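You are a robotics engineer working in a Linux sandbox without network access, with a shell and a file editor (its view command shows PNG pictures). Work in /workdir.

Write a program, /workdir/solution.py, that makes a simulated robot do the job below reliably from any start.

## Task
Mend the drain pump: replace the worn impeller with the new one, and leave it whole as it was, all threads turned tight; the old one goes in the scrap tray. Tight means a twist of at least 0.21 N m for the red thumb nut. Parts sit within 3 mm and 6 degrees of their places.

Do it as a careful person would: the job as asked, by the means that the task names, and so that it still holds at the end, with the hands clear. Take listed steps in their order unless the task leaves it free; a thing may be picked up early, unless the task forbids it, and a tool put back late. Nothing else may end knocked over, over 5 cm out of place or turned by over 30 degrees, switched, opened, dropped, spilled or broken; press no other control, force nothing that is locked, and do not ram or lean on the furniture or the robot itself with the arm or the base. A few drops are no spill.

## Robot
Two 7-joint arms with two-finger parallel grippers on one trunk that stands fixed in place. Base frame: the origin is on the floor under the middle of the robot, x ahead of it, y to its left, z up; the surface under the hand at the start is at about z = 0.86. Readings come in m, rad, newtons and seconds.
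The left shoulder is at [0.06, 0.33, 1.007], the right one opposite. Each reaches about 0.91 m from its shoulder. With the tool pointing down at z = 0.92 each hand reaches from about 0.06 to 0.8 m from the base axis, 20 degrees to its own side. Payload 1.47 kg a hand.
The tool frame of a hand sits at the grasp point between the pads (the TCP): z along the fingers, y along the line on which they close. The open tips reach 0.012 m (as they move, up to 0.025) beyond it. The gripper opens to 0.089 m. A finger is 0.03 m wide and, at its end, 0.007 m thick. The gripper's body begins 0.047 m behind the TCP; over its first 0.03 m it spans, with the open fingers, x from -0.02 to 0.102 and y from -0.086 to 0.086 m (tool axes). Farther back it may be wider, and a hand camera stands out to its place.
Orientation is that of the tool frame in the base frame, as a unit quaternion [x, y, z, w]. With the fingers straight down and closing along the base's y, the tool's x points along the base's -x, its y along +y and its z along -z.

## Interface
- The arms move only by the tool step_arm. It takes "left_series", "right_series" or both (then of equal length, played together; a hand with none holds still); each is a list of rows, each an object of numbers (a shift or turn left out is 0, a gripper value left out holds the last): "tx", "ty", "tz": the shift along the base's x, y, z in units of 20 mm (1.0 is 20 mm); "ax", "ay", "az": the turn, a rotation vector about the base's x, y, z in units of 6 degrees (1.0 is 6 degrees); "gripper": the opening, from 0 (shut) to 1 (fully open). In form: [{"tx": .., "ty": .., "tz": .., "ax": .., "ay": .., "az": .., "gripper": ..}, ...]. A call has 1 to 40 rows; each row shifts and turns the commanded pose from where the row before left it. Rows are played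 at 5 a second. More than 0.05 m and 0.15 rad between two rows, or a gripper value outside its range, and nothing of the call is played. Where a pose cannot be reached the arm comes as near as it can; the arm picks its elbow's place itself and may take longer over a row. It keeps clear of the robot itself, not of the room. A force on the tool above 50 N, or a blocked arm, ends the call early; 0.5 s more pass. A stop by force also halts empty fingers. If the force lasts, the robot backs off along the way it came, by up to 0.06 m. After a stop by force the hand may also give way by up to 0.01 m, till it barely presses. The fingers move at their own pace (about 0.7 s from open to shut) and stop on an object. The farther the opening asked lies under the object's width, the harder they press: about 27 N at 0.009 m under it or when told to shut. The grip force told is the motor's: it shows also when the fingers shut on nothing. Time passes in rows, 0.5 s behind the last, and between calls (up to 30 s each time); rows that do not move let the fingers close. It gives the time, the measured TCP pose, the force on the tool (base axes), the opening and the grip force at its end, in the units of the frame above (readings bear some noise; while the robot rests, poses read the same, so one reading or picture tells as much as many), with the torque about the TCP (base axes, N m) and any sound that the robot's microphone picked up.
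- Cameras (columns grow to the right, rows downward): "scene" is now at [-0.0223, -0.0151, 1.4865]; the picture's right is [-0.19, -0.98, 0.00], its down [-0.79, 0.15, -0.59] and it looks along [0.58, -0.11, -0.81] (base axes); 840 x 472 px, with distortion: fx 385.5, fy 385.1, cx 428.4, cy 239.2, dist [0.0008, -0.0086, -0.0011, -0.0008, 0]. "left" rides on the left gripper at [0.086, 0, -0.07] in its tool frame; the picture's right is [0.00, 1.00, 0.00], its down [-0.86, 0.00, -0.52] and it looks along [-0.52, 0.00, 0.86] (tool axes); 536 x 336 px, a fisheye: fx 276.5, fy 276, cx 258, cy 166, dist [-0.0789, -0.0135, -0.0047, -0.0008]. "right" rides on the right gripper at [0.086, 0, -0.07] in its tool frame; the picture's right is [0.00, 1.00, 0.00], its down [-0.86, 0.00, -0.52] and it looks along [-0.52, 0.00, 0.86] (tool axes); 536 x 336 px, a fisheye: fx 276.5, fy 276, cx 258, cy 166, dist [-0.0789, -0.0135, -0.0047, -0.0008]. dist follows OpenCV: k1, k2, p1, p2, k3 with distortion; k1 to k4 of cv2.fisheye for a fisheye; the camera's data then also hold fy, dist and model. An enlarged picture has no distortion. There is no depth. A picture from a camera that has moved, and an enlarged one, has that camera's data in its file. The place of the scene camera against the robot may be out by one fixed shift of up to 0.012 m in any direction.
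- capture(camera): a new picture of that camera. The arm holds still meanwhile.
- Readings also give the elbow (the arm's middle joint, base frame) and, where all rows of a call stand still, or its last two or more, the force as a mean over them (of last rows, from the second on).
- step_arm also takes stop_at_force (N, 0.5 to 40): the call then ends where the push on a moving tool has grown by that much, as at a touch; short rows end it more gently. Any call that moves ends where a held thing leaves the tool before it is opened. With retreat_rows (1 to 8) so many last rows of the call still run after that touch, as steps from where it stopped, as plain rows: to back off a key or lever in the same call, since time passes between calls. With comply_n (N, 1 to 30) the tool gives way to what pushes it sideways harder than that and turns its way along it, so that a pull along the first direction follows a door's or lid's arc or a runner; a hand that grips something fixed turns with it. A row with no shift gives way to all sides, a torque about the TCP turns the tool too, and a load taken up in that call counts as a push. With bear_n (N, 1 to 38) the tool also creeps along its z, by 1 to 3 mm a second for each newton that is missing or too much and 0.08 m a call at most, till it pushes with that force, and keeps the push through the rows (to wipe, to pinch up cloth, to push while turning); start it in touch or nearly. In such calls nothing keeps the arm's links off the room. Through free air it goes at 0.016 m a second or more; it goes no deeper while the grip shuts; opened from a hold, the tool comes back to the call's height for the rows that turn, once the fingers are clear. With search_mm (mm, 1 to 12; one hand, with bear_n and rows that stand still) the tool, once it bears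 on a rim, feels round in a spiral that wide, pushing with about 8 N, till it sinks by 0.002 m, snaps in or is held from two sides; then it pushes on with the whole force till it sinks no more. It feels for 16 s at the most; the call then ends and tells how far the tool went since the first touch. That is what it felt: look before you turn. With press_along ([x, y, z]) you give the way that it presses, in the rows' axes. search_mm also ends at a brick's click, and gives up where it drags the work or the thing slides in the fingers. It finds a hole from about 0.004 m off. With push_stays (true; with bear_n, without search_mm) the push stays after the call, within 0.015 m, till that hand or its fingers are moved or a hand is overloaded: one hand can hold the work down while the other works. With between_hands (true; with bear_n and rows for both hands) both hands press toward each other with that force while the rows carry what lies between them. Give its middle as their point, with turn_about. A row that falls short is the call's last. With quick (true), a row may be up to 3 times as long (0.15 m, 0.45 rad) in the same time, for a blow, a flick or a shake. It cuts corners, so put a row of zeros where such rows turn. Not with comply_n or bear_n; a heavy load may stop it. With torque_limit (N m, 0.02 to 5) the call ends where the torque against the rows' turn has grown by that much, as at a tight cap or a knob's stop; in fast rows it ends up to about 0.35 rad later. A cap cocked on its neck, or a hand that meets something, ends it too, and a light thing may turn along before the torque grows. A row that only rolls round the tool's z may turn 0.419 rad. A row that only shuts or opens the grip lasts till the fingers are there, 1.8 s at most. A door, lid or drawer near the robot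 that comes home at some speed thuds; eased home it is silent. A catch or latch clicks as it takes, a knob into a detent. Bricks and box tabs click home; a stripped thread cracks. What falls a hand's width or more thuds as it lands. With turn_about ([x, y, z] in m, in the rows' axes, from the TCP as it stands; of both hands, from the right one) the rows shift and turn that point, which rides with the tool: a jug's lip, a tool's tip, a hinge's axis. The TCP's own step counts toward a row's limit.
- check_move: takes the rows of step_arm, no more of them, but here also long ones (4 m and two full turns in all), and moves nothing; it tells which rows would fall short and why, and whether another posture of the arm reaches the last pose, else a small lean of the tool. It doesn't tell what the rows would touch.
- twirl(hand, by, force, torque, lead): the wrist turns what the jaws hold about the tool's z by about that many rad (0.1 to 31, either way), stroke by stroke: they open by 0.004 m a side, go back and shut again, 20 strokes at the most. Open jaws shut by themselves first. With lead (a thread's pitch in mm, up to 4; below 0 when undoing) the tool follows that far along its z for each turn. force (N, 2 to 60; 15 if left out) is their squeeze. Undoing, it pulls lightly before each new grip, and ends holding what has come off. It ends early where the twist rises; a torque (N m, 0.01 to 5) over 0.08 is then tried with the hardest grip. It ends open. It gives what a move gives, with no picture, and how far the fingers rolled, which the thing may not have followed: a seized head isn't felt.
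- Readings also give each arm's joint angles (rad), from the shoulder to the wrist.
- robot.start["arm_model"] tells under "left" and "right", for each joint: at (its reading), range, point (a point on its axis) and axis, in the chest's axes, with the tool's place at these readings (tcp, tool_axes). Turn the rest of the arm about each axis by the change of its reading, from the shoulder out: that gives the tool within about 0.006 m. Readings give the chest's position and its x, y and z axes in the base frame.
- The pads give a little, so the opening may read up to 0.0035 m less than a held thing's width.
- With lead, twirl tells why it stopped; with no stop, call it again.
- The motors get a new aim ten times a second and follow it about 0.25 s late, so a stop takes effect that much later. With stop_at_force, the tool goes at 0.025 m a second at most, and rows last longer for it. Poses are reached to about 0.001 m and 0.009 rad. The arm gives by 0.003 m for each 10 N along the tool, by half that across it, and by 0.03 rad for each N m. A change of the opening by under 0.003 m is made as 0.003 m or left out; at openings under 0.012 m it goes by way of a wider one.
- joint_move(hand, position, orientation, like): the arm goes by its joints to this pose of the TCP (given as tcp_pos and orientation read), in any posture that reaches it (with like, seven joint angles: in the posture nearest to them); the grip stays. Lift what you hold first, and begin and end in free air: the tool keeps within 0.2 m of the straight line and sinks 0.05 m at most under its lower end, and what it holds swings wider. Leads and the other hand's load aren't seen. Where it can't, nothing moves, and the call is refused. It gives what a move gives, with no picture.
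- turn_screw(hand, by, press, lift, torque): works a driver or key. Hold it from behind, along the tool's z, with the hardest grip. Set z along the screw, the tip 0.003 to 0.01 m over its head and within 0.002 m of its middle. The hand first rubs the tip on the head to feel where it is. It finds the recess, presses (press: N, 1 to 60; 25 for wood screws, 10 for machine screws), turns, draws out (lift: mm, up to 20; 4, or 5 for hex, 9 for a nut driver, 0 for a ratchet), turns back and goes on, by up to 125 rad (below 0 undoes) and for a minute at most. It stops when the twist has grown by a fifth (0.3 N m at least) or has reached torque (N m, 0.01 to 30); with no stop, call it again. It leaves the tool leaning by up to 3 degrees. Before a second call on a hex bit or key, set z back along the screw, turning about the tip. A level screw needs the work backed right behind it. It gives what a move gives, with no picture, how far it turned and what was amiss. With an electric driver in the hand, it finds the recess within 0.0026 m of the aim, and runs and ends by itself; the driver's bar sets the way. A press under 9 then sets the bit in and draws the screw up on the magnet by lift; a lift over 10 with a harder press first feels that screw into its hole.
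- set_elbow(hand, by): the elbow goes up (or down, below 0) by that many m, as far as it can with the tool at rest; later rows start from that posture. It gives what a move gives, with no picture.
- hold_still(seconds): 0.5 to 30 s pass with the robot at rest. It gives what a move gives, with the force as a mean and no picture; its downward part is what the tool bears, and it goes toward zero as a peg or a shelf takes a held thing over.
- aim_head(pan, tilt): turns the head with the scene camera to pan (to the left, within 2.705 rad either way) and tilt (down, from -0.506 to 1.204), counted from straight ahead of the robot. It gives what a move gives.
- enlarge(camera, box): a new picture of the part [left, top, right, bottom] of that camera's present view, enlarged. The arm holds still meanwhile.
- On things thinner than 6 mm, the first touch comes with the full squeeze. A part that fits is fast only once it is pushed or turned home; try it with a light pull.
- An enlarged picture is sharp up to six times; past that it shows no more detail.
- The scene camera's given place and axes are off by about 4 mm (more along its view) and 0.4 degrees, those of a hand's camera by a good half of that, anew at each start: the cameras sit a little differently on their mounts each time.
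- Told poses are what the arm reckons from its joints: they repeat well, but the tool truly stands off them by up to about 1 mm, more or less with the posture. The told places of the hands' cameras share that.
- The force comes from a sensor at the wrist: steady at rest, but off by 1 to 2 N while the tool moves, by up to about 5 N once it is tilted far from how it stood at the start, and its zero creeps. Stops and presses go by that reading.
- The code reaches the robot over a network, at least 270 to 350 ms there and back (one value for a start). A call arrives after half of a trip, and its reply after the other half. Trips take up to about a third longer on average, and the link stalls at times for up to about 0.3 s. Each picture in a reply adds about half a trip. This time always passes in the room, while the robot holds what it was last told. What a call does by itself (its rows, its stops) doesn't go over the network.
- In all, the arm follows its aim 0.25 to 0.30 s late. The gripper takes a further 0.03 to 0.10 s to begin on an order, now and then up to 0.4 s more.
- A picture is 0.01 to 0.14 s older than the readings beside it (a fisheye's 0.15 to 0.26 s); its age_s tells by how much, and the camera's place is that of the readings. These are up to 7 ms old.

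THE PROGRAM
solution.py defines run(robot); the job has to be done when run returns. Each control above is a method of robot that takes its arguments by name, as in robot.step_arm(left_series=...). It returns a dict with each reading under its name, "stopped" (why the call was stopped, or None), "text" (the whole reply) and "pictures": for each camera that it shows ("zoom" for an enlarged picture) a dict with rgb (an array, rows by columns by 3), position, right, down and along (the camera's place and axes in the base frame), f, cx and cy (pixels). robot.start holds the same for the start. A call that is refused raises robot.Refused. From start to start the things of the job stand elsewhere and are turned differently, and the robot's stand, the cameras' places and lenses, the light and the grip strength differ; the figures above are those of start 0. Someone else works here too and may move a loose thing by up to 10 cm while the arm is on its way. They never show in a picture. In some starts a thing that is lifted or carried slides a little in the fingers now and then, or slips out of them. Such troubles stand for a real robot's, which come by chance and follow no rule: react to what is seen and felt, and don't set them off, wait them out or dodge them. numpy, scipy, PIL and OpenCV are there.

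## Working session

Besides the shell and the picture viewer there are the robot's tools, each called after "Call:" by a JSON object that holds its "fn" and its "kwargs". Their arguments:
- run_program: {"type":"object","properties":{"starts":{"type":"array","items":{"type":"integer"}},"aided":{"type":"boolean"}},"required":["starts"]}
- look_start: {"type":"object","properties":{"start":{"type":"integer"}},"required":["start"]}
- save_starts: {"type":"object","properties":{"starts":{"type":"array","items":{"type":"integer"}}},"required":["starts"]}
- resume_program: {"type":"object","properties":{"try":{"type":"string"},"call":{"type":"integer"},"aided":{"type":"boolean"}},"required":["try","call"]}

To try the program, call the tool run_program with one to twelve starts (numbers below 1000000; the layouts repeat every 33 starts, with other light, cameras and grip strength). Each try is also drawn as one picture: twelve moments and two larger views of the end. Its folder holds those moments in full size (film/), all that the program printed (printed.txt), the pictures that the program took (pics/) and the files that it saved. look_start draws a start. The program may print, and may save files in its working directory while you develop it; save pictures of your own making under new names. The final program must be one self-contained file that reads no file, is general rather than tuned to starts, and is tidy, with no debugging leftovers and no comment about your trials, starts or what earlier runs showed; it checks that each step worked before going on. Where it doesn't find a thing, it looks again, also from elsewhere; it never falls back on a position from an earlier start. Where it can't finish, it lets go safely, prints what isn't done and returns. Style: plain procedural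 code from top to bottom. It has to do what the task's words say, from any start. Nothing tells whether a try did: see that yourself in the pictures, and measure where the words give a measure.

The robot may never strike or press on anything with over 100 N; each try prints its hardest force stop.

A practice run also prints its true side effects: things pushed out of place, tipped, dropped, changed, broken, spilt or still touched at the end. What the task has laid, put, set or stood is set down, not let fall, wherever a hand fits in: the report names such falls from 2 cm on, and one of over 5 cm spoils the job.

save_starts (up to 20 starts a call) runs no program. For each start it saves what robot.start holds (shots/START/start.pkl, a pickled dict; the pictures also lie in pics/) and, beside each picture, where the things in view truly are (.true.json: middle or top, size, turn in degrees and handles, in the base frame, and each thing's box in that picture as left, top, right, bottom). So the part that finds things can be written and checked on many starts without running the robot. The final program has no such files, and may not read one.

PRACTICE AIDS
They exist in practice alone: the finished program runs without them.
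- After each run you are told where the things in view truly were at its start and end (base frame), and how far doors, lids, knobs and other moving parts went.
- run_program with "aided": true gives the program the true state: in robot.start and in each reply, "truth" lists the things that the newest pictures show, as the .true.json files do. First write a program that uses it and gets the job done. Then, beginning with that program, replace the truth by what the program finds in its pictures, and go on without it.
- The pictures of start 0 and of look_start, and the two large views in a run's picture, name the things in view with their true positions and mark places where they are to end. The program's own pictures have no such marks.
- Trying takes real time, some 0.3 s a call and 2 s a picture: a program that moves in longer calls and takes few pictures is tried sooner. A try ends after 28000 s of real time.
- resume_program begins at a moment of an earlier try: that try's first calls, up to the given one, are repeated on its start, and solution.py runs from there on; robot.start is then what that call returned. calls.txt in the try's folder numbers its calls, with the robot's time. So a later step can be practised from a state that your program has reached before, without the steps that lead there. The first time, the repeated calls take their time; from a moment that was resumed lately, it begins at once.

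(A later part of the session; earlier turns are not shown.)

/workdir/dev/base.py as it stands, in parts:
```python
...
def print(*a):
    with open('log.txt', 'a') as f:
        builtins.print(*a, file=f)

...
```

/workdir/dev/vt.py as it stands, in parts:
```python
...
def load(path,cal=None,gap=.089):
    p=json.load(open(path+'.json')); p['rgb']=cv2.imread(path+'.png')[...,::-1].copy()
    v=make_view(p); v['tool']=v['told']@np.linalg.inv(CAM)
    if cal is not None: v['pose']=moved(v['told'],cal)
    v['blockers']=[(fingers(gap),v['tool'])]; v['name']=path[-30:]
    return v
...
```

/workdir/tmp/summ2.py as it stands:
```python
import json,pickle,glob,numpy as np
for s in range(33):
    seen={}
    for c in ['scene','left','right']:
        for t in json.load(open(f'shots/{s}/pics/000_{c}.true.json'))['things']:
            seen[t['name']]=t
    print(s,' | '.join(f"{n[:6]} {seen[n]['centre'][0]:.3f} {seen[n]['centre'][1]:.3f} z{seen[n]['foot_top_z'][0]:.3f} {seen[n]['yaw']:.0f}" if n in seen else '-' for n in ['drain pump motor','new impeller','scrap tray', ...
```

```bash
cd /workdir && cat dev/p5_motion.py dev/p6_space.py dev/p7_look.py
```

```text
# ---------------------------------------------------------------- moving the arms

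def tool_pose(job, hand):
    now = job['now']
    return frame(now[hand + '_tcp_pos'], Rotation.from_quat(now[hand + '_orientation']).as_rotvec())


def force(job, hand):
    return np.array(job['now'][hand + '_contact_force'], float)


def gap(job, hand):
    return job['now'][hand + '_finger_gap']


def pointing_down(xy, z, yaw):
    """The tool with its fingers straight down and its camera on the side that yaw names."""
    return upright(xy, z, yaw) @ np.diag([1.0, -1, -1, 1])


def lifted(pose, height):
    return frame([0, 0, height]) @ pose


def bearing(hand, xy):
    return math.atan2(xy[1] - SHOULDER[hand][1], xy[0] - SHOULDER[hand][0])


def twist(hand, pose):
    """How far the wrist is rolled from its middle at this pose of the tool."""
    return wrap(yaw_of(pose) - bearing(hand, pose[:2, 3]))


def reaches(hand, xy, z):
    """Whether the tool can point down there; xy may be an array of places."""
    out = np.linalg.norm(np.asarray(xy) - SHOULDER[hand][:2], axis=-1)
    return (np.hypot(out - 0.076, z + 0.247 - SHOULDER[hand][2]) < 0.628) & (out > 0.2)


def row(shift=(0, 0, 0), turn=(0, 0, 0)):
    values = np.append(np.array(shift) / 0.02, np.degrees(turn) / 6)
    return dict(zip(('tx', 'ty', 'tz', 'ax', 'ay', 'az'), map(float, values)))


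def rows_between(hand, start, end, stride):
    """Rows from one pose to another that turn the wrist the way round it can go."""
    spin = twist(hand, end) - twist(hand, start) + bearing(hand, end[:2, 3]) - bearing(hand, start[:2, 3])
    lean = Rotation.from_matrix(end[:3, :3] @ (upright([0, 0], 0, spin) @ start)[:3, :3].T).as_rotvec()
    shift = end[:3, 3] - start[:3, 3]
    count = max(1, math.ceil(np.linalg.norm(shift) / stride), math.ceil((abs(spin) + np.linalg.norm(lean)) / 0.145))
    turns = [Rotation.from_rotvec(lean * k / count) * Rotation.from_rotvec([0, 0, spin * k / count])
             for k in range(count + 1)]
    return [row(shift / count, (after * before.inv()).as_rotvec()) for before, after in zip(turns, turns[1:])]


def play(job, hand, rows, **options):
    """Plays rows and keeps track of the commanded pose. Returns why they were stopped, if they were."""
    for first in range(0, len(rows), 40):
        job['now'] = job['robot'].step_arm(**{hand + '_series': rows[first:first + 40]}, **options)
        if job['now']['stopped']:
            break
    aim = job['aim'][hand].copy()
    for r in rows:
        aim[:3, :3] = Rotation.from_rotvec(np.radians([6 * r['ax'], 6 * r['ay'], 6 * r['az']])).as_matrix() @ aim[:3, :3]
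        aim[:3, 3] += [0.02 * r['tx'], 0.02 * r['ty'], 0.02 * r['tz']]
    gave_way = job['now']['stopped'] or set(options) & {'bear_n', 'comply_n', 'torque_limit'}
    job['aim'][hand] = tool_pose(job, hand) if gave_way else aim
    trace(job, hand, len(rows), options)  #D
    return job['now']['stopped']


def fingers_to(opening):
    return dict(row(), gripper=opening / 0.089)


def move(job, hand, *poses, stride=0.04, opening=None, **options):
    rows = []
    for start, end in zip((job['aim'][hand],) + poses, poses):
        rows += rows_between(hand, start, end, stride)
    if opening is not None:
        rows[0]['gripper'] = opening / 0.089
    return play(job, hand, rows, **options)


def check_hold(job):
    if job['held'] and not holds(job, job['held']['hand'], job['held']['name']):
        hand, name = job['held']['hand'], job['held']['name']
        job['held'] = None
        job['at'][name] = upright(tool_pose(job, hand)[:2, 3], TABLE, yaw_of(job['at'][name]))
        job['lost'].add(name)
        raise RuntimeError(f'the {name} slipped out of the fingers')


def holds(job, hand, name):
    return abs(gap(job, hand) - PARTS[name]['width'] + 0.0005) < 0.004


def go(job, hand, *poses, **options):
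    """A move through free air that has to arrive."""
    for _ in range(3):
        stopped = move(job, hand, *poses, **options)
        check_hold(job)
        miss = np.linalg.norm(tool_pose(job, hand)[:3, 3] - poses[-1][:3, 3])
        if miss < 0.002:
            return
        if stopped or miss > 0.02:
            break
        job['aim'][hand] = tool_pose(job, hand)
        poses = poses[-1:]
    if miss > 0.005:
        job['aim'][hand] = tool_pose(job, hand)
        raise RuntimeError(f'the {hand} hand did not get where it should')


def travel(job, hand, pose, **options):
    """Up to a safe height, across, and down to a pose."""
    aim = job['aim'][hand]
    way = [pose]
    if np.linalg.norm(aim[:2, 3] - pose[:2, 3]) > 0.02 or abs(wrap(yaw_of(aim) - yaw_of(pose))) > 0.2:
        way = [lifted(p, TRAVEL - p[2, 3]) for p in (aim, pose) if p[2, 3] < TRAVEL - 0.002] + way
    go(job, hand, *way, stride=0.03 if job['held'] else 0.04, **options)


def settle(job, hand, pose, depth=0.02):
    """Trims the command till the point at a depth under the TCP is measured where the pose wants it."""
    for _ in range(4):
        now = tool_pose(job, hand)
        error = apply(pose, [0, 0, depth]) - apply(now, [0, 0, depth])
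        spin = wrap(yaw_of(pose) - yaw_of(now))
        if np.linalg.norm(error[:2]) < 0.00025 and abs(error[2]) < 0.0006 and abs(spin) < 0.005:
            return
        play(job, hand, [row(np.clip(error, -0.003, 0.003), [0, 0, 0.7 * np.clip(spin, -0.02, 0.02)])])


def stand_aside(job, hand):
    """Takes an empty hand up and out of the way, along the worktop's front."""
    if job['working'] == hand:
        aim = job['aim'][hand]
        aim = lifted(aim, max(0, TRAVEL - aim[2, 3]))
        go(job, hand, aim, doorway(hand, aim[:2, 3]))
        job['working'] = None
    go(job, hand, pointing_down(ASIDE[hand], HIGH + 0.05, bearing(hand, ASIDE[hand])))


def doorway(hand, xy):
    """Where a hand passes between its place aside and its work at xy, clear of all that stands tall."""
    place = [0.27, xy[1]]
    return pointing_down(place, HIGH, bearing(hand, place))


def use(job, hand, xy):
    """Makes this hand the one over the worktop, near xy."""
    if job['working'] != hand:
        if job['working']:
            stand_aside(job, job['working'])
        go(job, hand, doorway(hand, xy))
        job['working'] = hand


# ---------------------------------------------------------------- room on the worktop

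def map_worktop(job, view):
    """From a scene picture: each cell's distance from all that is not bare worktop, and from tall things."""
    wood = bare_wood(view, GRID)
    if not wood.any():
        raise RuntimeError('the worktop is not to be seen')
    labels = ndimage.label(wood)[0]
    wood = labels == np.bincount(labels[wood]).argmax()
    labels = ndimage.label(~wood, np.ones((3, 3)))[0]
    wood |= np.bincount(labels.ravel())[labels] < 3
    widths = wood.sum(1)
    on_top = GRID[..., 0] > GRID[widths > 0.4 * widths.max(), 0, 0].min() + 0.025
    known = hidden(GRID.reshape(-1, 3), view['pose'][:3, 3], pump_part(job)['shape'], job['at']['pump'])
    known = ndimage.binary_dilation(known.reshape(wood.shape), iterations=4)
    for name in loose_things(job):
        known |= np.linalg.norm(GRID[..., :2] - job['at'][name][:2, 3], axis=2) < 0.08
    tall = ndimage.binary_opening(~wood & on_top & ~known, np.ones((9, 9)))
    job['bare'] = ndimage.distance_transform_edt(wood & on_top) * CELL
    job['tall'] = ndimage.distance_transform_edt(~tall) * CELL


def on_map(chart, xy):
    cells = np.round((np.asarray(xy) - GRID[0, 0, :2]) / CELL).astype(int)
    cells = np.clip(cells, 0, np.array(chart.shape) - 1)
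    return chart[cells[..., 0], cells[..., 1]]


def loose_things(job):
    """The known things that lie about: not the pump, nor what is in it or in a hand."""
    held = job['held']['name'] if job['held'] else None
    return [name for name in job['at'] if name not in job['fitted'] and name not in ('pump', held)]


def obstacles(job):
    """The known things as upright cylinders: middle, radius and top."""
    pump = job['at']['pump']
    discs = [(pump[:2, 3], 0.062, TABLE + 0.154)]
    for side in (-1, 1):
        discs.append((apply(pump, [side * STUD, 0, 0])[:2], 0.004, TABLE + 0.148))
        discs += [(apply(pump, [side * 0.05, y, 0])[:2], 0.035, TABLE + 0.006) for y in (-0.025, 0.025)]
    for name in loose_things(job):
        discs.append((job['at'][name][:2, 3], PARTS[name]['radius'], job['at'][name][2, 3] + PARTS[name]['height']))
    return discs


def clearance(job, xy, z, yaws, opening):
    """For each yaw, how far the gripper keeps from things, other than those that it stands right over."""
    half = opening / 2
    outline = [(x, side * y, height) for side in (-1, 1) for x, y, height in (
        (-0.016, half + 0.01, -0.025), (0.016, half + 0.01, -0.025), (0, half + 0.01, -0.025),
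        (-0.016, half + 0.036, 0.012), (0.016, half + 0.036, 0.012), (0, half + 0.036, 0.012),
        (-0.035, 0.065, 0.045), (0.035, 0.065, 0.045), (-0.04, 0.02, 0.045),
        (0.06, 0.025, 0.045), (0.08, 0.025, 0.045), (0.104, 0.022, 0.045))]
    outline = np.array(outline)
    points = np.array([apply(upright(xy, z, yaw), outline) for yaw in yaws])
    room = np.where(points[..., 2] < TALL, on_map(job['tall'], points[..., :2]) - 0.01, 1.0)
    for middle, radius, top in obstacles(job):
        if np.linalg.norm(middle - xy) > radius:
            beside = np.linalg.norm(points[..., :2] - middle, axis=2) - radius
            room = np.minimum(room, np.maximum(beside, 2 * (points[..., 2] - top)))
    return room.min(1)


def choose_yaw(job, hand, xy, z, opening, prefer, period=0.0):
    """The hand's yaw with room for the gripper that is nearest the one preferred, in steps of a period."""
    yaws = prefer + np.arange(-math.pi, math.pi - 1e-6, period or math.pi / 18)
    yaws = yaws[abs(wrap(yaws - bearing(hand, xy))) < 2.2]
    room = clearance(job, xy, z, yaws, opening)
    if not len(yaws) or room.max() < 0:
        raise RuntimeError('there is no room for the gripper')
    return yaws[(np.minimum(room, 0.018) - 0.002 * abs(yaws - prefer)).argmax()]


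def free_arc(job, xy, z, opening):
    """The widest range of yaws through which the right hand can roll at a nut."""
    yaws = bearing('right', xy) + np.linspace(-2.3, 2.3, 47)
    room = clearance(job, xy, z, yaws, opening)
    labels, count = ndimage.label(room > min(0.012, np.median(room) - 1e-4))
    arc = yaws[labels == np.bincount(labels[labels > 0]).argmax()]
    if len(arc) < 6 or np.median(room) < -0.005:
        raise RuntimeError('there is no room to turn the nut')
    return arc[0], arc[-1]


def choose_spot(job, name, hands):
    """A bare place for a part, near the pump, within the hands' reach and apart from other things and spots."""
    part = PARTS[name]
    places = GRID[::2, ::2, :2].reshape(-1, 2)
    room = on_map(job['bare'], places) - max(part['radius'], 0.025)
    room = np.minimum(room, on_map(job['tall'], places) - 0.075)
    room = np.minimum(room, np.linalg.norm(places - job['at']['pump'][:2, 3], axis=1) - 0.125)
    for middle, radius, top in obstacles(job):
        room = np.minimum(room, np.linalg.norm(places - middle, axis=1) - radius - part['radius'] + (top < TABLE + 0.02) * 0.015)
    for other, spot in job['spots'].items():
        if other != name:
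            room = np.minimum(room, np.linalg.norm(places - spot, axis=1) - PARTS[other]['radius'] - part['radius'] - 0.012)
    for hand in hands:
        room[~reaches(hand, places, carry_height(name))] = -1
    merit = np.minimum(room, 0.03) - 0.04 * np.linalg.norm(places - job['at']['pump'][:2, 3], axis=1)
    if room[merit.argmax()] < 0.004:
        raise RuntimeError(f'there is no free place for the {name}')
    return places[merit.argmax()]


def carry_height(name):
    """The TCP's height at which a part in the hand clears the studs."""
    return max(TRAVEL, TABLE + 0.16 + PARTS[name].get('hold', 0))


# ---------------------------------------------------------------- looking

def seat_of(job, name, height=0.0):
    return job['at']['pump'] @ frame(np.add(PARTS[name]['seat'], [0, 0, height]))


def pump_part(job):
    """How the pump looks with the parts that are now in it."""
    shape = list(MOTOR)
    for name, height in job['fitted'].items():
        x, _, z = PARTS[name]['seat']
        if 'cover' not in job['fitted'] or name == 'cover' or name in NUTS:
            shape += raised(IMPELLER if 'impeller' in name else PARTS[name]['shape'], z + height, x)
    part = dict(PARTS['pump'], shape=shape)
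    nuts = [name for name in NUTS if name in job['fitted']]
    if len(nuts) == 2:
        part.update(colour='red', probes=ring(8, 142, -1000 * STUD) + ring(8, 142, 1000 * STUD))
    return part


def part_of(job, name):
    return pump_part(job) if name == 'pump' else PARTS[name]


def hand_view(job, hand, point=None, size=None):
    """A picture from a hand's camera: enlarged round a point, or else whole."""
    robot, camera = job['robot'], job['camera'][hand]
    if point is None:
        view = make_view(robot.capture(camera=hand)['pictures'][hand])
    else:
        lens = dict(camera['lens'], pose=tool_pose(job, hand) @ camera['mount'])
        middle = project(lens, point)
        half = min(167, lens['f'] * size / 2 / np.linalg.norm(point - lens['pose'][:3, 3]))
        left, top = np.clip(middle - half, 0, np.array(lens['rgb'].shape[1::-1]) - 2 * half)
        corners = [int(left), int(top), int(left + 2 * half), int(top + 2 * half)]
        view = make_view(robot.enlarge(camera=hand, box=corners)['pictures']['zoom'])
    view['tool'] = view['told'] @ np.linalg.inv(camera['mount'])
    view['pose'] = moved(view['told'], camera['error'])
    view['blockers'] = [(fingers(gap(job, hand)), view['tool'])]
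    if job['held']:
        view['blockers'].append((PARTS[job['held']['name']]['shape'], view['tool'] @ job['held']['grip']))
    return view


def scene_view(job):
    view = make_view(job['robot'].capture(camera='scene')['pictures']['scene'])
    view['pose'] = frame(job['scene shift']) @ view['told']
    return view


def support(view, name, pose):
    """The height that a part stands at: on the worktop, or on the floor of the dish or the tray."""
    around = apply(pose, np.array(ring(1000 * PARTS[name]['radius'] + 7, 0)) / 1000)
    pixels = project(view, around)
    coloured = sample(colour_mask(view, 'red') + colour_mask(view, 'blue'), pixels).mean() > 0.45
    return TABLE + 0.004 * (coloured and name not in ('pump', 'tray'))


def glance(job, hand, name, radius=0.025, swing=0.15):
    """Looks from where the hand is for a thing near its known place, and notes its pose if it is there."""
    part, guess = part_of(job, name), job['at'][name]
    size = 2 * part['radius'] + 1.5 * radius + 0.01
    view = hand_view(job, hand, apply(guess, [0, 0, 0.65 * part['height']]), size)
    sag = 0.001 if job['camera'][hand]['error'].any() else 0.004
    pose, share = search(view, part, guess, radius, swing, 0.0015 if radius < 0.03 else 0.002, sag)
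    if share > 0.4 and abs(support(view, name, pose) - guess[2, 3]) > 0.002:
        guess = upright(pose[:2, 3], support(view, name, pose), yaw_of(pose))
        pose, share = search(view, part, guess, 0.006, swing, 0.0015, sag)
    record(job, 'glance', name, view, part['shape'], pose, share)  #D
    if share < GOOD_FIT:
        return False
    job['at'][name] = upright(pose[:2, 3], guess[2, 3], yaw_of(pose))
    job['view'] = view
    return True


def scan(job, view, name, middle, radius, step):
    """Searches a wide picture for a thing, and notes its pose if it is there."""
    part = part_of(job, name)
    yaw = yaw_of(job['at'][name]) if name in job['at'] else 0.0
    pose, share = search(view, part, upright(middle, TABLE + 0.002 * ('impeller' in name), yaw), radius, math.pi, step, 0.002)
    record(job, 'scan', name, view, part['shape'], pose, share)  #D
    if share < GOOD_FIT:
        return False
    pose = right_way_round(view, part, pose)
    job['at'][name] = upright(pose[:2, 3], support(view, name, pose), yaw_of(pose))
    return True


def hunt(job, hand, name):
    """Finds a thing that is not where it was: from several sides with the hand's camera, then with the head's."""
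    middle = job['at'][name][:2, 3]
    home = bearing(hand, middle)
    for turn, back in ((0, 0.03), (2.0, 0.03), (-2.0, 0.03), (1.0, -0.08), (-1.0, -0.08)):
        xy = middle - back * heading(home + turn)
        xy = xy - heading(home) * next((d for d in np.arange(0, 0.3, 0.02) if reaches(hand, xy - d * heading(home), TRAVEL + 0.05)), 0)
        if on_map(job['tall'], xy) < 0.06:
            continue
        travel(job, hand, pointing_down(xy, TRAVEL + 0.05, home + turn))
        if scan(job, hand_view(job, hand, np.append(middle, TABLE + 0.02), 0.45), name, middle, 0.2, 0.003):
            return
    if not job['held']:
        stand_aside(job, hand)
        if scan(job, scene_view(job), name, (0.5, 0), 0.45, 0.004):
            return
    raise RuntimeError(f'the {name} is not to be found')


def survey(job):
    """Finds the pump, the tray and the new impeller with the head's camera, and maps the worktop."""
    wanted = ['pump', 'tray', 'new impeller']
    for pan, tilt in (job['now']['head pan, tilt'], (0, 0.85), (-0.35, 0.85), (0.35, 0.85)):
        if len(wanted) < 3 or 'survey' in job:
            job['robot'].aim_head(pan=pan, tilt=tilt)
        job['survey'] = view = scene_view(job)
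        wanted = [name for name in wanted if not scan(job, view, name, (0.5, 0), 0.42, 0.004)]
        if not wanted:
            return map_worktop(job, view)
    raise RuntimeError('not found: ' + ', '.join(wanted))


def calibrate(job):
    """Measures how the right hand's camera sits, from views of the whole pump."""
    hand, seen_at = 'right', job['at']['pump'][:2, 3]
    for attempt in range(3):
        use(job, hand, job['at']['pump'][:2, 3])
        views = []
        for turn, back in ((0, 0.03), (-1.9, 0.0), (-0.9, 0.04), (0.9, 0.0), (1.9, 0.03)):
            middle = job['at']['pump'][:2, 3]
            yaw = bearing(hand, middle) + turn
            travel(job, hand, pointing_down(middle - back * heading(yaw), TRAVEL, yaw), opening=0.06)
            if turn == 0:
                if not glance(job, hand, 'pump', 0.04):
                    hunt(job, hand, 'pump')
                    break
                views.append(job['view'])
            else:
                views.append(hand_view(job, hand, apply(job['at']['pump'], [0, 0, 0.11]), 0.17))
        else:
            error, pose, share = fit_mount(views, pump_part(job)['shape'], job['at']['pump'])
            log('mount', np.round(error * 1000, 2), np.round(pose[:3, 3], 4), np.round(pose[:2, 2], 4), share)  #D
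            for view in views: record(job, 'mount', 'pump', view, pump_part(job)['shape'], pose, share)  #D
            if share > 0.65:
                job['camera'][hand]['error'] = error
                job['at']['pump'] = upright(pose[:2, 3], TABLE, yaw_of(pose))
                return np.append(pose[:2, 3] - seen_at, 0)
    raise RuntimeError('the pump could not be measured')


def find(job, hand, name, viewpoint):
    """Takes the hand to the pose that viewpoint gives for a thing, and finds the thing's exact pose from there."""
    if name in job['lost']:
        hunt(job, hand, name)
        job['lost'].discard(name)
    for _ in range(4):
        before = job['at'][name]
        use(job, hand, before[:2, 3])
        pose, opening = viewpoint()
        if not reaches(hand, pose[:2, 3], pose[2, 3] - 0.015):
            raise RuntimeError(f'the {name} is out of reach')
        travel(job, hand, pose, opening=opening)
        if not glance(job, hand, name, swing=0.15 if name in ('pump', 'cover') else math.pi):
            hunt(job, hand, name)
        elif np.linalg.norm(job['at'][name][:2, 3] - before[:2, 3]) < 0.02:
            return
    raise RuntimeError(f'the {name} is not where it seems to be')


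def measure_hold(job):
    """Measures how the held part sits in the fingers."""
    held = job['held']
    part, hand = PARTS[held['name']], held['hand']
    point = apply(tool_pose(job, hand) @ held['grip'], [0, 0, 0.5 * part['height']])
    view = hand_view(job, hand, point, 2 * part['radius'] + 0.035)
    view['blockers'] = view['blockers'][:1]
    pads, before = view['tool'] @ frame([0, 0, 0.018]), view['tool'] @ held['grip']
    spin = 0.03 if part['period'] else 1e-5
    pose, share = fit_pose(view, part['shape'], before, pads, [0.002, 0.002, 0.0005, 0.003, 0.003, spin], (0.003, 0.002, 0.001, 0.0006))
    record(job, 'hold', held['name'], view, part['shape'], pose, share)  #D
    free = [0.003, 0.002, 0.003, 0.01, 0.1, spin]
    fits = [fit_pose(view, part['shape'], pose, pads, free)]
    if fits[0][1] < 0.75:
        rest = np.linalg.inv(pads) @ before
        poses = [pads @ frame([0, 0, 0], [0, pitch, 0]) @ rest for pitch in np.linspace(-0.45, 0.45, 19)]
        shifts = np.array([[x, 0, z] for x in np.arange(-8, 9) for z in np.arange(-4, 14)]) / 1000 @ pads[:3, :3].T
        fits += [fit_pose(view, part['shape'], p, pads, free) for p in likely_poses(view, part, poses, shifts, 0.0015)]
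    slid, slid_share = max(fits, key=lambda fit: fit[1])
    record(job, 'slid', held['name'], view, part['shape'], slid, slid_share)  #D
    if slid_share > share + 0.04:
        pose, share = slid, slid_share
    if share > 0.45:
        held['grip'] = np.linalg.inv(view['tool']) @ pose
    return share > 0.45
```

```bash
cd /workdir && cat dev/e2.py dev/vt.py dev/dims.py dev/base.py; cat tmp/mont.py; ls runs; python tmp/summ2.py 2>/dev/null | head -50
```

```text
import pickle, time
FLIP = np.diag([1.0, -1, -1, 1])
SHOULDER = {'left': np.array([0.06, 0.33, 1.007]), 'right': np.array([0.06, -0.33, 1.007])}
def log(*a):
    with open('log.txt', 'a') as f: print(*a, file=f)
def tool(job, hand):
    r = job['now']
    return frame(r[hand + '_tcp_pos'], Rotation.from_quat(r[hand + '_orientation']).as_rotvec())
def bearing(hand, xy):
    return math.atan2(xy[1] - SHOULDER[hand][1], xy[0] - SHOULDER[hand][0])
def hand_yaw(job, hand):
    T = tool(job, hand)
    guess = bearing(hand, T[:2, 3]) + job['now'][hand + '_joint angles'][6] * (1 if hand == 'left' else -1)
    return guess + wrap(yaw_of(T) - guess)
def move(job, hand, p, yaw, gap=None):
    T = tool(job, hand); d = np.array(p) - T[:3, 3]; a = yaw - hand_yaw(job, hand)
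    n = max(1, math.ceil(np.linalg.norm(d) / .04), math.ceil(abs(a) / .145))
    row = dict(tx=d[0] / n / .02, ty=d[1] / n / .02, tz=d[2] / n / .02, az=math.degrees(a) / n / 6)
    if gap: row['gripper'] = gap / .089
    rows = [{k: float(v) for k, v in row.items()}] * n + [{'tx': 0.}]
    job['now'] = r = job['robot'].step_arm(**{hand + '_series': rows})
    T = tool(job, hand)
    log(hand, 'err', np.round((T[:3, 3] - p) * 1000, 1), round(hand_yaw(job, hand) - yaw, 4), 'z', np.round(T[:2, 2], 4), 'tau', round(yaw - bearing(hand, p), 2), 'j7', r[hand + '_joint angles'][6], 'elbow', r[hand + '_elbow'], r['time'], r['stopped'])
def zoom(job, hand, X, size):
    v = dict(job['lens'], pose=tool(job, hand) @ job['mount'])
    u, w = project(v, X); h = v['f'] * size / 2 / np.linalg.norm(X - v['pose'][:3, 3])
    r = job['robot'].enlarge(camera=hand, box=[int(max(0, u - h)), int(max(0, w - h)), int(min(536, u + h)), int(min(336, w + h))])
    z = make_view(r['pictures']['zoom']); M = np.linalg.inv(tool(job, hand)) @ z['told']
    log('   M', np.round(M[:3, 3] * 1000, 1), np.round(M[:3, 2], 4), np.round(M[:3, 0], 4))
def run(robot):
    t0 = time.time()
    job = dict(robot=robot, now=robot.start)
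    v = make_view(robot.start['pictures']['right']); job['lens'] = v; job['mount'] = np.linalg.inv(tool(job, 'right')) @ v['told']
    move(job, 'left', [.25, .5, 1.25], hand_yaw(job, 'left'))
    y = hand_yaw(job, 'right')
    move(job, 'right', [.27, -.52, 1.27], math.copysign(1.5, y) - .7)
    r = robot.capture(camera='scene')
    robot.enlarge(camera='scene', box=[190, 60, 690, 400])
    m = [t for t in r['truth'] if 'motor' in t['name']][0]; c = np.array(m['centre'][:2]); b = bearing('right', c)
    u = heading(b)
    move(job, 'right', [*(c - .1 * u + [0, .03]), 1.19], b + 1.0, .05)
    for tau, back, z in ((1.9, .02, 1.07), (1.0, .04, 1.06), (0, .02, 1.07), (-1.0, .04, 1.06))[::1]:
        yaw = b + tau
        move(job, 'right', [*(c - back * heading(yaw)), z], yaw)
        zoom(job, 'right', np.array([*c, .98]), .16)
    log('wall', t0, time.time())
import json,glob,sys
for f in ('p1_geo','p2_models','p3_fit','p4_search'): exec(open(f'/workdir/dev/{f}.py').read())
cal4=np.load('/workdir/tmp/cal4.npy')[:6]
CAM=np.eye(4); CAM[:3,3]=[.086,0,-.07]; a_=math.atan2(.516,.857); CAM[:3,:3]=np.array([[0,1,0],[-math.cos(a_),0,-math.sin(a_)],[-math.sin(a_),0,math.cos(a_)]]).T
def load(path,cal=None,gap=.089):
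    p=json.load(open(path+'.json')); p['rgb']=cv2.imread(path+'.png')[...,::-1].copy()
    v=make_view(p); v['tool']=v['told']@np.linalg.inv(CAM)
    if cal is not None: v['pose']=moved(v['told'],cal)
    v['blockers']=[(fingers(gap),v['tool'])]; v['name']=path[-30:]
    return v
def pic(f,gap=.089):
    r,n=f.split('/'); return load(glob.glob(f'/workdir/runs/{r}_start*/pics/{n}_*.png')[0][:-4],cal4,gap)
def draw(v,shape,pose,k=1.5,txt=''):
    im=cv2.resize(v['rgb'][...,::-1],None,fx=k,fy=k,interpolation=cv2.INTER_CUBIC)
    e=find_edges(v,shape,pose,.0006)
    if e is not None:
        m=misfit(e,pose); uv=project(v,apply(pose,e['points']))
        for q,r,w in zip(uv,m,e['weight']):
            cv2.circle(im,tuple(int(x) for x in np.round(((q+.5)*k-.5)*16)),20,(0,200,0) if abs(r)<.45 and w>.2 else (255,0,255),-1,cv2.LINE_AA,4)
    cv2.putText(im,txt,(3,16),0,.55,(255,255,0),2)
    n=int(536*k); c=np.zeros((n,n,3),np.uint8); c[:im.shape[0],:im.shape[1]]=im[:n,:n]; return c
def mont(ims,cols,out='/workdir/tmp/a.png'):
    ims=list(ims)
    while len(ims)%cols: ims.append(np.zeros_like(ims[0]))
    cv2.imwrite(out,np.vstack([np.hstack(ims[i:i+cols]) for i in range(0,len(ims),cols)]))
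from vt import *
import pickle
from scipy.spatial import cKDTree
def build(name):
    S=shapes(); sh=[]
    for part in name.split('+'):
        if part=='motor': sh+=S['motor']
        elif part=='cov@': sh+=raised(S['cover'],.078)
        elif part=='nuts@': sh+=raised(S['nut'],.127,.053)+raised(S['nut'],.127,-.053)
        elif part=='nutA@': sh+=raised(S['nut'],.127,.053)
        elif part=='nutB@': sh+=raised(S['nut'],.127,-.053)
        elif part=='str@': sh+=raised(S['strainer'],.07)
        elif part=='imp@': sh+=raised(S['impeller'],.07)
        else: sh+=S[part]
    return sh
def solve(obs,free,groups,iters=(.0015,.001,.0008,.0006,.0006),lensfree=True):
    """obs: dict(view,name,key(pose id),pose,spread,g(lens id)); groups: lens dict"""
    keys=sorted({o['key'] for o in obs}); gs=sorted(groups)
    P0={o['key']:o['pose'] for o in obs}; SP={o['key']:np.array(o['spread']) for o in obs}
    ch={k:np.zeros(6) for k in keys}; D0={k:D[k] for k in free}
    nd=len(free); N=nd+6*len(keys)+6*len(gs)
    for w in iters:
        SH={n:build(n) for n in {o['name'] for o in obs}}; SD={}
        for k in free:
            D[k]+=.01; SD[k]={n:build(n) for n in SH}; D[k]-=.01
        H=np.zeros((N,N)); b=np.zeros(N); allr=[]
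        for o in obs:
            v=o['view']; v['pose']=moved(v['told'],groups[o['g']]); pose=moved(P0[o['key']],ch[o['key']]); o['fit']=pose
            e=find_edges(v,SH[o['name']],pose,w)
            if e is None: continue
            r=misfit(e,pose); J=np.zeros((len(r),N))
            for i,k in enumerate(free):
                a,c=SH[o['name']],SD[k][o['name']]
                ch_=[q for p,q in zip(a,c) if p['outline'].shape!=q['outline'].shape or abs(p['outline']-q['outline']).max()>0 or p['low']!=q['low'] or p['top']!=q['top']]
                ch_=[dict(q,solid=False) for q in ch_ if q['edges']]
                if not ch_: continue
                try: pts,_=visible_edges(dict(v,blockers=[]),ch_,pose)
                except ValueError: continue
                if not len(pts): continue
                d,j=cKDTree(pts).query(e['points']); q=np.where((d<3e-5)[:,None],pts[j],e['points'])
                J[:,i]=(misfit(dict(e,points=q),pose)-r)/.01
            a=nd+6*keys.index(o['key']); c=nd+6*len(keys)+6*gs.index(o['g'])
            for i in range(6):
                d=np.zeros(6); d[i]=1e-5
                J[:,a+i]=(misfit(e,moved(P0[o['key']],ch[o['key']]+d))-r)/1e-5
                if lensfree: J[:,c+i]=(misfit(e,pose,dict(v,pose=moved(v['told'],groups[o['g']]+d)))-r)/1e-5
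            W=e['weight']**2/(1+(r/(w*300))**2)*4
            H+=J.T@(J*W[:,None]); b-=J.T@(W*r); allr.append(r[e['weight']>.2]); o['share']=((abs(r)<.45)&(e['weight']>.2)).mean()
        x=np.concatenate([[D[k]-D0[k] for k in free]]+[ch[k] for k in keys]+[groups[g] for g in gs])
        s=np.concatenate([[1.]*nd]+[SP[k] for k in keys]+[[.004]*3+[.006]*3 for g in gs])
        if lensfree: H+=np.diag(1/s**2); b-=x/s**2
        else:
            x[nd+6*len(keys):]=0; H+=np.diag(1/s**2); b-=x/s**2
        dx=np.linalg.solve(H,b); sd=np.sqrt(np.diag(np.linalg.inv(H)))
        for i,k in enumerate(free): D[k]+=dx[i]
        for i,k in enumerate(keys): ch[k]+=dx[nd+6*i:nd+6*i+6]
        for i,g in enumerate(gs): groups[g]=groups[g]+dx[nd+6*len(keys)+6*i:][:6]
        r=np.concatenate(allr); print(w,'mad',np.median(abs(r)),'share',np.mean([o.get('share',0) for o in obs]))
    print({k:(round(float(D[k]),2),round(float(sd[i]),2)) for i,k in enumerate(free)})
import math, time, pickle
import numpy as np
import cv2
from scipy.spatial.transform import Rotation as Rot

S = {}
STILL = {'tx': 0.}

def note(r):
    S['last'] = r
    return r

def pose(hand):
    r = S['last']
    return np.array(r[hand + '_tcp_pos']), Rot.from_quat(r[hand + '_orientation'])

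def down(yaw):
    return Rot.from_euler('z', yaw) * Rot.from_quat([0, 1, 0, 0])

def yaw_of(R):
    x = R.apply([-1, 0, 0])
    return math.atan2(x[1], x[0])

def wrap(a):
    return (a + math.pi) % (2 * math.pi) - math.pi

def init(robot):
    note(robot.start)
    if 'left_tcp_pos' not in robot.start:
        note(robot.hold_still(seconds=.5))
    for h in ('left', 'right'):
        p, R = pose(h)
        y = yaw_of(R)
        j = S['last'][h + '_joint angles'][6]
        if h == 'right':
            y = y - 2 * math.pi if y > .9 else y
        else:
            y = y + 2 * math.pi if y < -.9 else y
        S[h] = dict(p=p, yaw=y)

def mkrows(d, a, n, grip=None):
    row = dict(tx=float(d[0] / n / .02), ty=float(d[1] / n / .02), tz=float(d[2] / n / .02), az=math.degrees(a) / n / 6)
    if grip is not None:
        row['gripper'] = float(grip) / .089
    return [dict(row) for _ in range(n)]

def brief(hand, tag=''):
    r = S['last']
    p, R = pose(hand)
    print(f"{tag} t={r['time']:.1f} p={np.round(p,4)} yaw={math.degrees(yaw_of(R)):.1f} F={r[hand+'_contact_force']} T={r[hand+'_ft_torque']} gap={r[hand+'_finger_gap']} gf={r[hand+'_grasp_force']} j7={r[hand+'_joint angles'][6]} stop={(r['stopped'] or '')[:70]}")

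def play(robot, hand, rows, **kw):
    for i in range(0, len(rows), 40):
        r = note(robot.step_arm(**{hand + '_series': rows[i:i + 40]}, **kw))
        for w in rows[i:i + 40]:
            S[hand]['p'] = S[hand]['p'] + .02 * np.array([w.get(k, 0) for k in ('tx', 'ty', 'tz')])
            S[hand]['yaw'] += math.radians(6 * w.get('az', 0))
        if r['stopped'] and not kw: print('!!!', r['stopped'])
        if r['stopped'] or 'bear_n' in kw or 'comply_n' in kw:
            p, R = pose(hand)
            S[hand]['p'] = p
            S[hand]['yaw'] += wrap(yaw_of(R) - S[hand]['yaw'])
            break
    return r

def goto(robot, hand, p=None, yaw=None, grip=None, step=.035, hold=0, z=None, **kw):
    p0, y0 = S[hand]['p'], S[hand]['yaw']
    p = p0.copy() if p is None else np.array(p, float)
    if z is not None: p = np.array([p[0], p[1], z])
    a = 0 if yaw is None else yaw - y0
    d = np.linalg.norm(p - p0)
    n = max(1, math.ceil(d / step), math.ceil(abs(a) / (.14 if d > 0 else .4)))
    return play(robot, hand, mkrows(p - p0, a, n, grip) + [STILL] * hold, **kw)

def grip(robot, hand, g):
    return play(robot, hand, [{'gripper': float(g) / .089}])

def truth(r, name):
    return [t for t in r['truth'] if t['name'] == name]

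def extra(r):
    return '\n'.join(l for l in r['text'].split('\n') if not l.startswith(('left_', 'right_', 'chest', 'head', 'time', 'left joints', 'right joints')))

def tr(robot, cam='right', words=('motor', 'nut', 'cover', 'strain', 'impel', 'filter', 'basket')):
    r = robot.capture(camera=cam)
    print('    ', [(t['name'], t.get('centre'), t.get('size'), t.get('yaw'), t.get('tilt')) for t in r['truth'] if any(w in t['name'] for w in words)])
    return r

def undo(robot, H, y0, A):
    for i in range(12):
        dz = A / 6.283 * .001
        play(robot, H, [{'gripper': .22}, STILL] + mkrows([0, 0, dz], A, math.ceil(A / .41)))
        f0 = S['last'][H + '_contact_force'][2]; z0 = pose(H)[0][2]
        if i * A > 4.5 * 6.283:
            play(robot, H, [{'tz': .05}, STILL]); brief(H, f'{i} pull')
            if pose(H)[0][2] - z0 > .0005 and S['last'][H + '_contact_force'][2] > -1.2: return
            play(robot, H, [{'tz': -.05}])
        play(robot, H, [{'gripper': .43}, STILL] + mkrows([0, 0, 0], -A, math.ceil(A / .41)))

import builtins
def print(*a):
    with open('log.txt', 'a') as f:
        builtins.print(*a, file=f)

def fz(H, tag=''):
    r = S['last']; print(tag, np.round(pose(H)[0], 4), round(math.degrees(yaw_of(pose(H)[1])), 1), r[H + '_contact_force'], r[H + '_ft_torque'], r[H + '_finger_gap'], r[H + '_grasp_force'], extra(r)[:70])

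def tq(robot, H, W):
    r = robot.capture(camera=H)
    print('    ', [(t['name'][:8], t.get('centre'), t.get('yaw'), t.get('tilt')) for t in r['truth'] if any(w in t['name'] for w in W)])
    return r

def settle(robot, H, xy):
    for i in range(3):
        e = np.array(xy) - pose(H)[0][:2]
        if np.abs(e).max() < .0003: break
        play(robot, H, mkrows([e[0], e[1], 0], 0, 1))

def project(p,X):
    X=np.asarray(X,float); d=X-np.asarray(p['position'])
    x=d@np.asarray(p['right']); y=d@np.asarray(p['down']); z=d@np.asarray(p['along'])
    zz=np.maximum(z,1e-6); a=x/zz; b=y/zz
    m=p.get('model'); k=p.get('dist')
    if m=='fisheye':
        r=np.hypot(x,y)+1e-12; t=np.arctan2(r,z); td=t*(1+k[0]*t**2+k[1]*t**4+k[2]*t**6+k[3]*t**8)
        a=x/r*td; b=y/r*td
    return np.stack([p['f']*a+p['cx'],p.get('fy',p['f'])*b+p['cy']],-1)

def zoom_at(robot, H, X, size):
    p, R = pose(H)
    c = dict(robot.start['pictures'].get(H) or S['lens' + H])
    c.update(position=p + R.apply([.086, 0, -.07]), right=R.apply([0, 1, 0]), down=R.apply([-.857, 0, -.516]), along=R.apply([-.516, 0, .857]))
    u, v = project(c, X)
    h = c['f'] * size / 2 / np.linalg.norm(np.array(X) - c['position'])
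    box = [int(max(0, u - h)), int(max(0, v - h)), int(min(536, u + h)), int(min(336, v + h))]
    r = robot.enlarge(camera=H, box=box)
    print('zoom', box, r['text'])
    return r['pictures']['zoom']
import sys,cv2,numpy as np,glob
# usage: mont.py cols width files...
cols=int(sys.argv[1]); w=int(sys.argv[2]); ims=[]
for f in sys.argv[3:]:
    im=cv2.imread(f); h=int(w*0.627); s=min(w/im.shape[1],h/im.shape[0])
    im=cv2.resize(im,None,fx=s,fy=s,interpolation=cv2.INTER_AREA if s<1 else cv2.INTER_CUBIC)
    c=np.zeros((h,w,3),np.uint8); c[:im.shape[0],:im.shape[1]]=im[:h,:w]
    cv2.putText(c,f.split('/')[-1][:-4],(3,14),0,0.45,(0,255,255),1); ims.append(c)
while len(ims)%cols: ims.append(np.zeros_like(ims[0]))
cv2.imwrite('/workdir/tmp/a.png',np.vstack([np.hstack(ims[i:i+cols]) for i in range(0,len(ims),cols)]))
003_start4
004_start4
005_start4
006_start4
007_start4
008_start4
009_start4
010_start4
011_start4
012_start4
013_start4
014_start4
015_start4
016_start4
017_start0
017_start1
017_start19
017_start2
017_start23
017_start25
017_start26
017_start30
0 drain  0.362 -0.203 z0.860 -119 | new im 0.326 0.132 z0.864 96 | scrap  0.439 -0.034 z0.860 179 | pump l 0.345 -0.576 z0.860 -92
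1 drain  0.385 -0.021 z0.860 -98 | new im 0.402 0.239 z0.864 100 | scrap  0.535 0.210 z0.860 90 | pump l 0.439 -0.392 z0.860 -89
2 drain  0.546 -0.078 z0.860 -64 | new im 0.448 0.188 z0.864 112 | scrap  0.585 0.160 z0.860 90 | pump l 0.515 -0.490 z0.860 -89
3 drain  0.392 -0.143 z0.860 -98 | new im 0.350 0.062 z0.864 84 | scrap  0.485 0.160 z0.860 90 | pump l 0.386 -0.511 z0.860 -90
4 drain  0.386 -0.179 z0.860 -77 | new im 0.308 0.022 z0.864 84 | scrap  0.435 0.060 z0.860 90 | -
5 drain  0.465 -0.065 z0.860 -121 | new im 0.397 0.138 z0.864 100 | scrap  0.535 0.110 z0.860 90 | pump l 0.421 -0.516 z0.860 -92
6 drain  0.425 -0.068 z0.860 -83 | new im 0.308 0.202 z0.864 84 | scrap  0.435 0.160 z0.860 90 | -
7 drain  0.470 -0.068 z0.860 -81 | new im 0.379 0.128 z0.864 83 | scrap  0.535 0.110 z0.860 90 | pump l 0.432 -0.505 z0.860 -87
8 drain  0.445 -0.111 z0.860 -126 | new im 0.391 0.132 z0.864 84 | scrap  0.535 0.110 z0.860 90 | pump l 0.457 -0.523 z0.860 -88
9 drain  0.353 -0.018 z0.860 -91 | new im 0.348 0.191 z0.864 104 | scrap  0.485 0.160 z0.860 90 | -
10 drain  0.409 -0.096 z0.860 -137 | new im 0.354 0.118 z0.864 89 | scrap  0.485 0.160 z0.860 90 | pump l 0.416 -0.487 z0.860 -90
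11 drain  0.424 -0.023 z0.860 -84 | new im 0.309 0.170 z0.864 87 | scrap  0.435 0.210 z0.860 90 | -
12 drain  0.523 -0.169 z0.860 -80 | new im 0.394 0.041 z0.864 88 | scrap  0.535 0.060 z0.860 90 | -
13 drain  0.459 -0.028 z0.860 -77 | new im 0.355 0.154 z0.864 95 | scrap  0.485 0.210 z0.860 90 | pump l 0.408 -0.390 z0.860 -95
14 drain  0.374 -0.167 z0.860 -78 | new im 0.283 0.096 z0.864 100 | scrap  0.435 0.160 z0.860 90 | pump l 0.356 -0.504 z0.860 -95
15 drain  0.545 -0.082 z0.860 -131 | new im 0.453 0.144 z0.864 101 | scrap  0.585 0.160 z0.860 90 | pump l 0.500 -0.498 z0.860 -83
16 drain  0.406 -0.114 z0.860 -39 | new im 0.340 0.137 z0.864 95 | scrap  0.485 0.110 z0.860 90 | pump l 0.404 -0.467 z0.860 -94
17 drain  0.478 0.030 z0.860 -77 | new im 0.381 0.233 z0.864 85 | - | -
18 drain  0.472 -0.019 z0.860 -86 | new im 0.408 0.148 z0.864 93 | scrap  0.535 0.160 z0.860 90 | pump l 0.450 -0.432 z0.860 -93
19 drain  0.548 -0.065 z0.860 -84 | new im 0.557 0.281 z0.864 99 | scrap  0.586 0.120 z0.860 82 | pump l 0.501 -0.406 z0.860 -89
20 drain  0.367 -0.077 z0.860 -132 | new im 0.347 0.117 z0.864 107 | scrap  0.485 0.110 z0.860 90 | -
21 drain  0.455 -0.147 z0.860 -87 | new im 0.463 0.096 z0.864 92 | scrap  0.585 0.060 z0.860 90 | pump l 0.501 -0.552 z0.860 -86
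22 drain  0.411 -0.184 z0.860 -112 | new im 0.358 0.143 z0.864 91 | scrap  0.431 -0.019 z0.860 -1 | pump l 0.335 -0.608 z0.860 -88
23 drain  0.347 -0.166 z0.860 -88 | new im 0.354 0.110 z0.864 105 | scrap  0.489 -0.056 z0.860 -79 | pump l 0.391 -0.571 z0.860 -95
24 drain  0.459 -0.056 z0.860 -124 | new im 0.399 0.251 z0.864 87 | scrap  0.535 0.210 z0.860 90 | pump l 0.439 -0.400 z0.860 -83
25 drain  0.321 -0.067 z0.860 -75 | new im 0.295 0.155 z0.864 104 | scrap  0.435 0.160 z0.860 90 | -
26 drain  0.350 -0.191 z0.860 -140 | new im 0.296 0.034 z0.864 65 | scrap  0.435 0.010 z0.860 90 | pump l 0.342 -0.585 z0.860 -82
27 drain  0.424 -0.147 z0.860 -107 | new im 0.300 0.067 z0.864 92 | scrap  0.435 0.110 z0.860 90 | -
28 drain  0.469 -0.139 z0.860 -97 | new im 0.349 0.042 z0.864 103 | scrap  0.485 0.060 z0.860 90 | -
29 drain  0.395 -0.058 z0.860 -93 | new im 0.358 0.181 z0.864 84 | scrap  0.485 0.160 z0.860 90 | pump l 0.404 -0.510 z0.860 -95
30 drain  0.412 -0.240 z0.860 -45 | new im 0.344 0.100 z0.864 100 | scrap  0.485 0.060 z0.860 90 | -
31 drain  0.438 -0.040 z0.860 -55 | new im 0.380 0.135 z0.864 99 | scrap  0.535 0.160 z0.860 90 | -
32 drain  0.443 -0.144 z0.860 -80 | new im 0.402 0.220 z0.864 83 | scrap  0.480 0.066 z0.860 78 | pump l 0.370 -0.528 z0.860 -91
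```

View /workdir/start0/pics/000_scene.png

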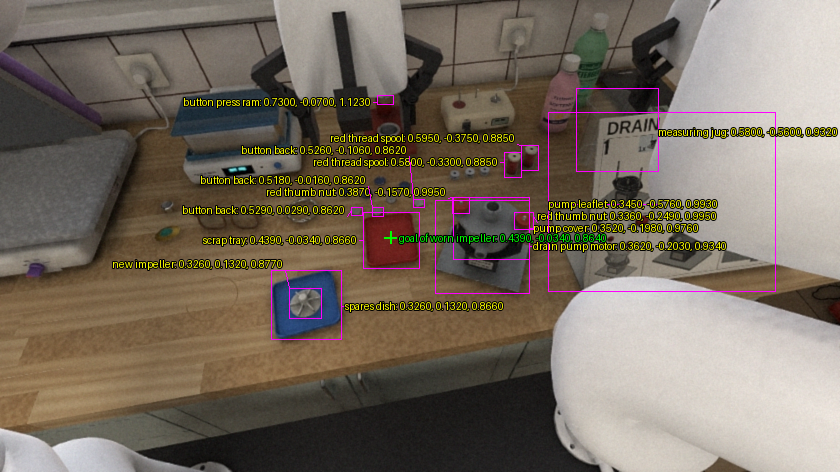

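```bash
cd /workdir && python - <<'E'
import pickle,numpy as np
for s in range(33):
    r=pickle.load(open(f'shots/{s}/start.pkl','rb'))
    print(s,r['left_tcp_pos'],r['left_joint angles'][6],r['right_tcp_pos'],r['right_joint angles'][6],r['head pan, tilt'])
print([k for k in r])
import json,glob
print(open(glob.glob('shots/4/pics/*scene.true.json')[0]).read()[:1500])
E
```

```text
0 [0.3195, -0.0176, 1.2278] -2.213 [0.3228, -0.3923, 1.217] 2.473 [-0.187, 0.939]
1 [0.3555, 0.1647, 1.2565] -2.454 [0.3636, -0.1454, 1.2302] -2.477 [0.255, 0.974]
2 [0.3651, 0.1432, 1.1648] -2.393 [0.3343, -0.205, 1.1991] -2.393 [0.094, 0.812]
3 [0.3754, 0.1102, 1.2392] -2.519 [0.3177, -0.2289, 1.2108] -2.606 [-0.271, 1.063]
4 [0.3868, 0.0598, 1.1837] -2.456 [0.3139, -0.2339, 1.2372] -2.417 [-0.141, 0.944]
5 [0.3551, 0.1661, 1.1737] -2.436 [0.3408, -0.1928, 1.1941] -2.393 [0.101, 0.885]
6 [0.3692, 0.1288, 1.1867] -2.433 [0.3669, -0.1375, 1.1597] -2.449 [0.185, 0.939]
7 [0.3591, 0.1564, 1.1642] -2.513 [0.3348, -0.2019, 1.2282] -2.414 [0.056, 0.878]
8 [0.3807, 0.0907, 1.2183] -2.51 [0.3347, -0.2037, 1.2265] -2.365 [-0.087, 0.881]
9 [0.3525, 0.1704, 1.21] -2.388 [0.3775, -0.1047, 1.2087] -2.498 [0.002, 0.97]
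10 [0.3729, 0.1195, 1.2085] -2.494 [0.324, -0.2195, 1.174] -2.372 [-0.119, 0.918]
11 [0.3424, 0.1895, 1.1617] -2.531 [0.364, -0.1421, 1.1596] -2.463 [0.052, 0.944]
12 [0.3792, 0.0981, 1.2209] -2.501 [0.3288, -0.213, 1.2038] -2.414 [-0.187, 0.859]
13 [0.3375, 0.1983, 1.2286] -2.454 [0.3053, -0.0975, 1.2527] -2.391 [0.04, 0.894]
14 [0.3147, 0.0578, 1.2656] -2.34 [0.3095, -0.2389, 1.1801] -2.389 [-0.234, 0.988]
15 [0.3725, 0.1213, 1.2422] -2.522 [0.3606, -0.1532, 1.1918] -2.44 [0.009, 0.808]
16 [0.3788, 0.0959, 1.215] -2.506 [0.3363, -0.2006, 1.1928] -2.382 [0.068, 0.963]
17 [0.3308, 0.2102, 1.2671] -2.564 [0.3719, -0.123, 1.225] -2.496 [0.129, 0.867]
18 [0.3597, 0.1551, 1.2101] -2.423 [0.363, -0.1467, 1.1591] -2.447 [0.106, 0.853]
19 [0.3543, 0.1668, 1.1806] -2.534 [0.3624, -0.1476, 1.2443] -2.463 [0.133, 0.813]
20 [0.3108, 0.0776, 1.2432] -2.377 [0.3599, -0.1545, 1.2104] -2.431 [-0.169, 0.958]
21 [0.3863, 0.0608, 1.2261] -2.459 [0.3081, -0.2419, 1.1949] -2.389 [0.014, 0.902]
22 [0.3183, 0.0302, 1.1373] -2.311 [0.4002, -0.4427, 1.1746] 2.522 [-0.038, 0.916]
23 [0.3199, 0.018, 1.2483] -2.269 [0.4199, -0.4702, 1.1856] 2.473 [-0.223, 0.953]
24 [0.3581, 0.1579, 1.2563] -2.512 [0.3702, -0.1267, 1.1752] -2.463 [-0.03, 0.883]
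25 [0.3559, 0.1624, 1.2573] -2.466 [0.3618, -0.1498, 1.1891] -2.41 [-0.166, 1.002]
26 [0.3911, 0.0123, 1.1726] -2.377 [0.3854, -0.3821, 1.1701] 2.564 [-0.124, 0.993]
27 [0.3824, 0.0842, 1.1726] -2.492 [0.3235, -0.2201, 1.1861] -2.384 [0.002, 0.942]
28 [0.3088, 0.0842, 1.2624] -2.417 [0.334, -0.2042, 1.1702] -2.379 [-0.187, 0.906]
29 [0.3557, 0.1659, 1.1662] -2.377 [0.3406, -0.193, 1.2213] -2.44 [-0.035, 0.934]
30 [0.3917, -0.0105, 1.1692] -2.339 [0.2953, -0.2576, 1.2198] -2.407 [-0.197, 0.92]
31 [0.3519, 0.1722, 1.1651] -2.449 [0.3047, -0.0984, 1.2544] -2.398 [0.037, 0.883]
32 [0.3193, 0.0275, 1.1375] -2.29 [0.3025, -0.2489, 1.2098] -2.388 [-0.061, 0.89]
['stopped', 'text', 'time', 'left_tcp_pos', 'left_orientation', 'left_contact_force', 'left_ft_torque', 'left_finger_gap', 'left_grasp_force', 'left_joint angles', 'left_elbow', 'right_tcp_pos', 'right_orientation', 'right_contact_force', 'right_ft_torque', 'right_finger_gap', 'right_grasp_force', 'right_joint angles', 'right_elbow', 'chest position', 'chest axes', 'head pan, tilt', 'pictures', 'arm_model']
{"time_s": 0.0, "things": [{"name": "drain pump motor", "centre": [0.386, -0.179, 0.934], "size": [0.16, 0.11, 0.148], "yaw": -77.0, "tilt": 0, "foot_top_z": [0.86, 1.008], "box": [433, 197, 514, 275]}, {"name": "new impeller", "centre": [0.308, 0.022, 0.877], "size": [0.054, 0.054, 0.026], "yaw": 84.0, "tilt": 0, "foot_top_z": [0.864, 0.89], "box": [377, 274, 402, 297]}, {"name": "pump cover", "centre": [0.375, -0.181, 0.976], "size": [0.128, 0.102, 0.076], "yaw": -77.0, "tilt": 0, "foot_top_z": [0.938, 1.014], "box": [449, 196, 509, 245]}, {"name": "red thumb nut", "centre": [0.374, -0.127, 0.995], "size": [0.028, 0.028, 0.016], "yaw": -77.0, "tilt": 0, "foot_top_z": [0.987, 1.003], "box": [448, 208, 463, 222]}, {"name":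 "red thumb nut", "centre": [0.397, -0.231, 0.995], "size": [0.028, 0.028, 0.016], "yaw": -77.0, "tilt": 0, "foot_top_z": [0.987, 1.003], "box": [496, 194, 511, 208]}, {"name": "drain scrap", "top": [0.435, 0.06, 0.864], "size": [0.114, 0.094], "yaw": 90.0}, {"name": "scrap tray", "centre": [0.435, 0.06, 0.866], "size": [0.12, 0.1, 0.012], "yaw": 90.0, "tilt": 0, "foot_top_z": [0.86, 0.872], "box": [343, 221, 396, 261]}, {"name": "spares dish", "centre": [0.308, 0.022, 0.866], "size": [0.11, 0.11, 0.012], "yaw": 84.0, "tilt": 0, "foot_top_z": [0.86, 0.872], "box": [361, 262, 415, 310]}, {"name": "silver bangle", "centre": [0.55, 0.09, 0.864], "size": [0.074, 0.074, 0.011], "yaw": 90.0, "tilt": 0, "foot_top_z": [0.858, 0.87], "box": [343, 197, 370, 217]}, {"n
```

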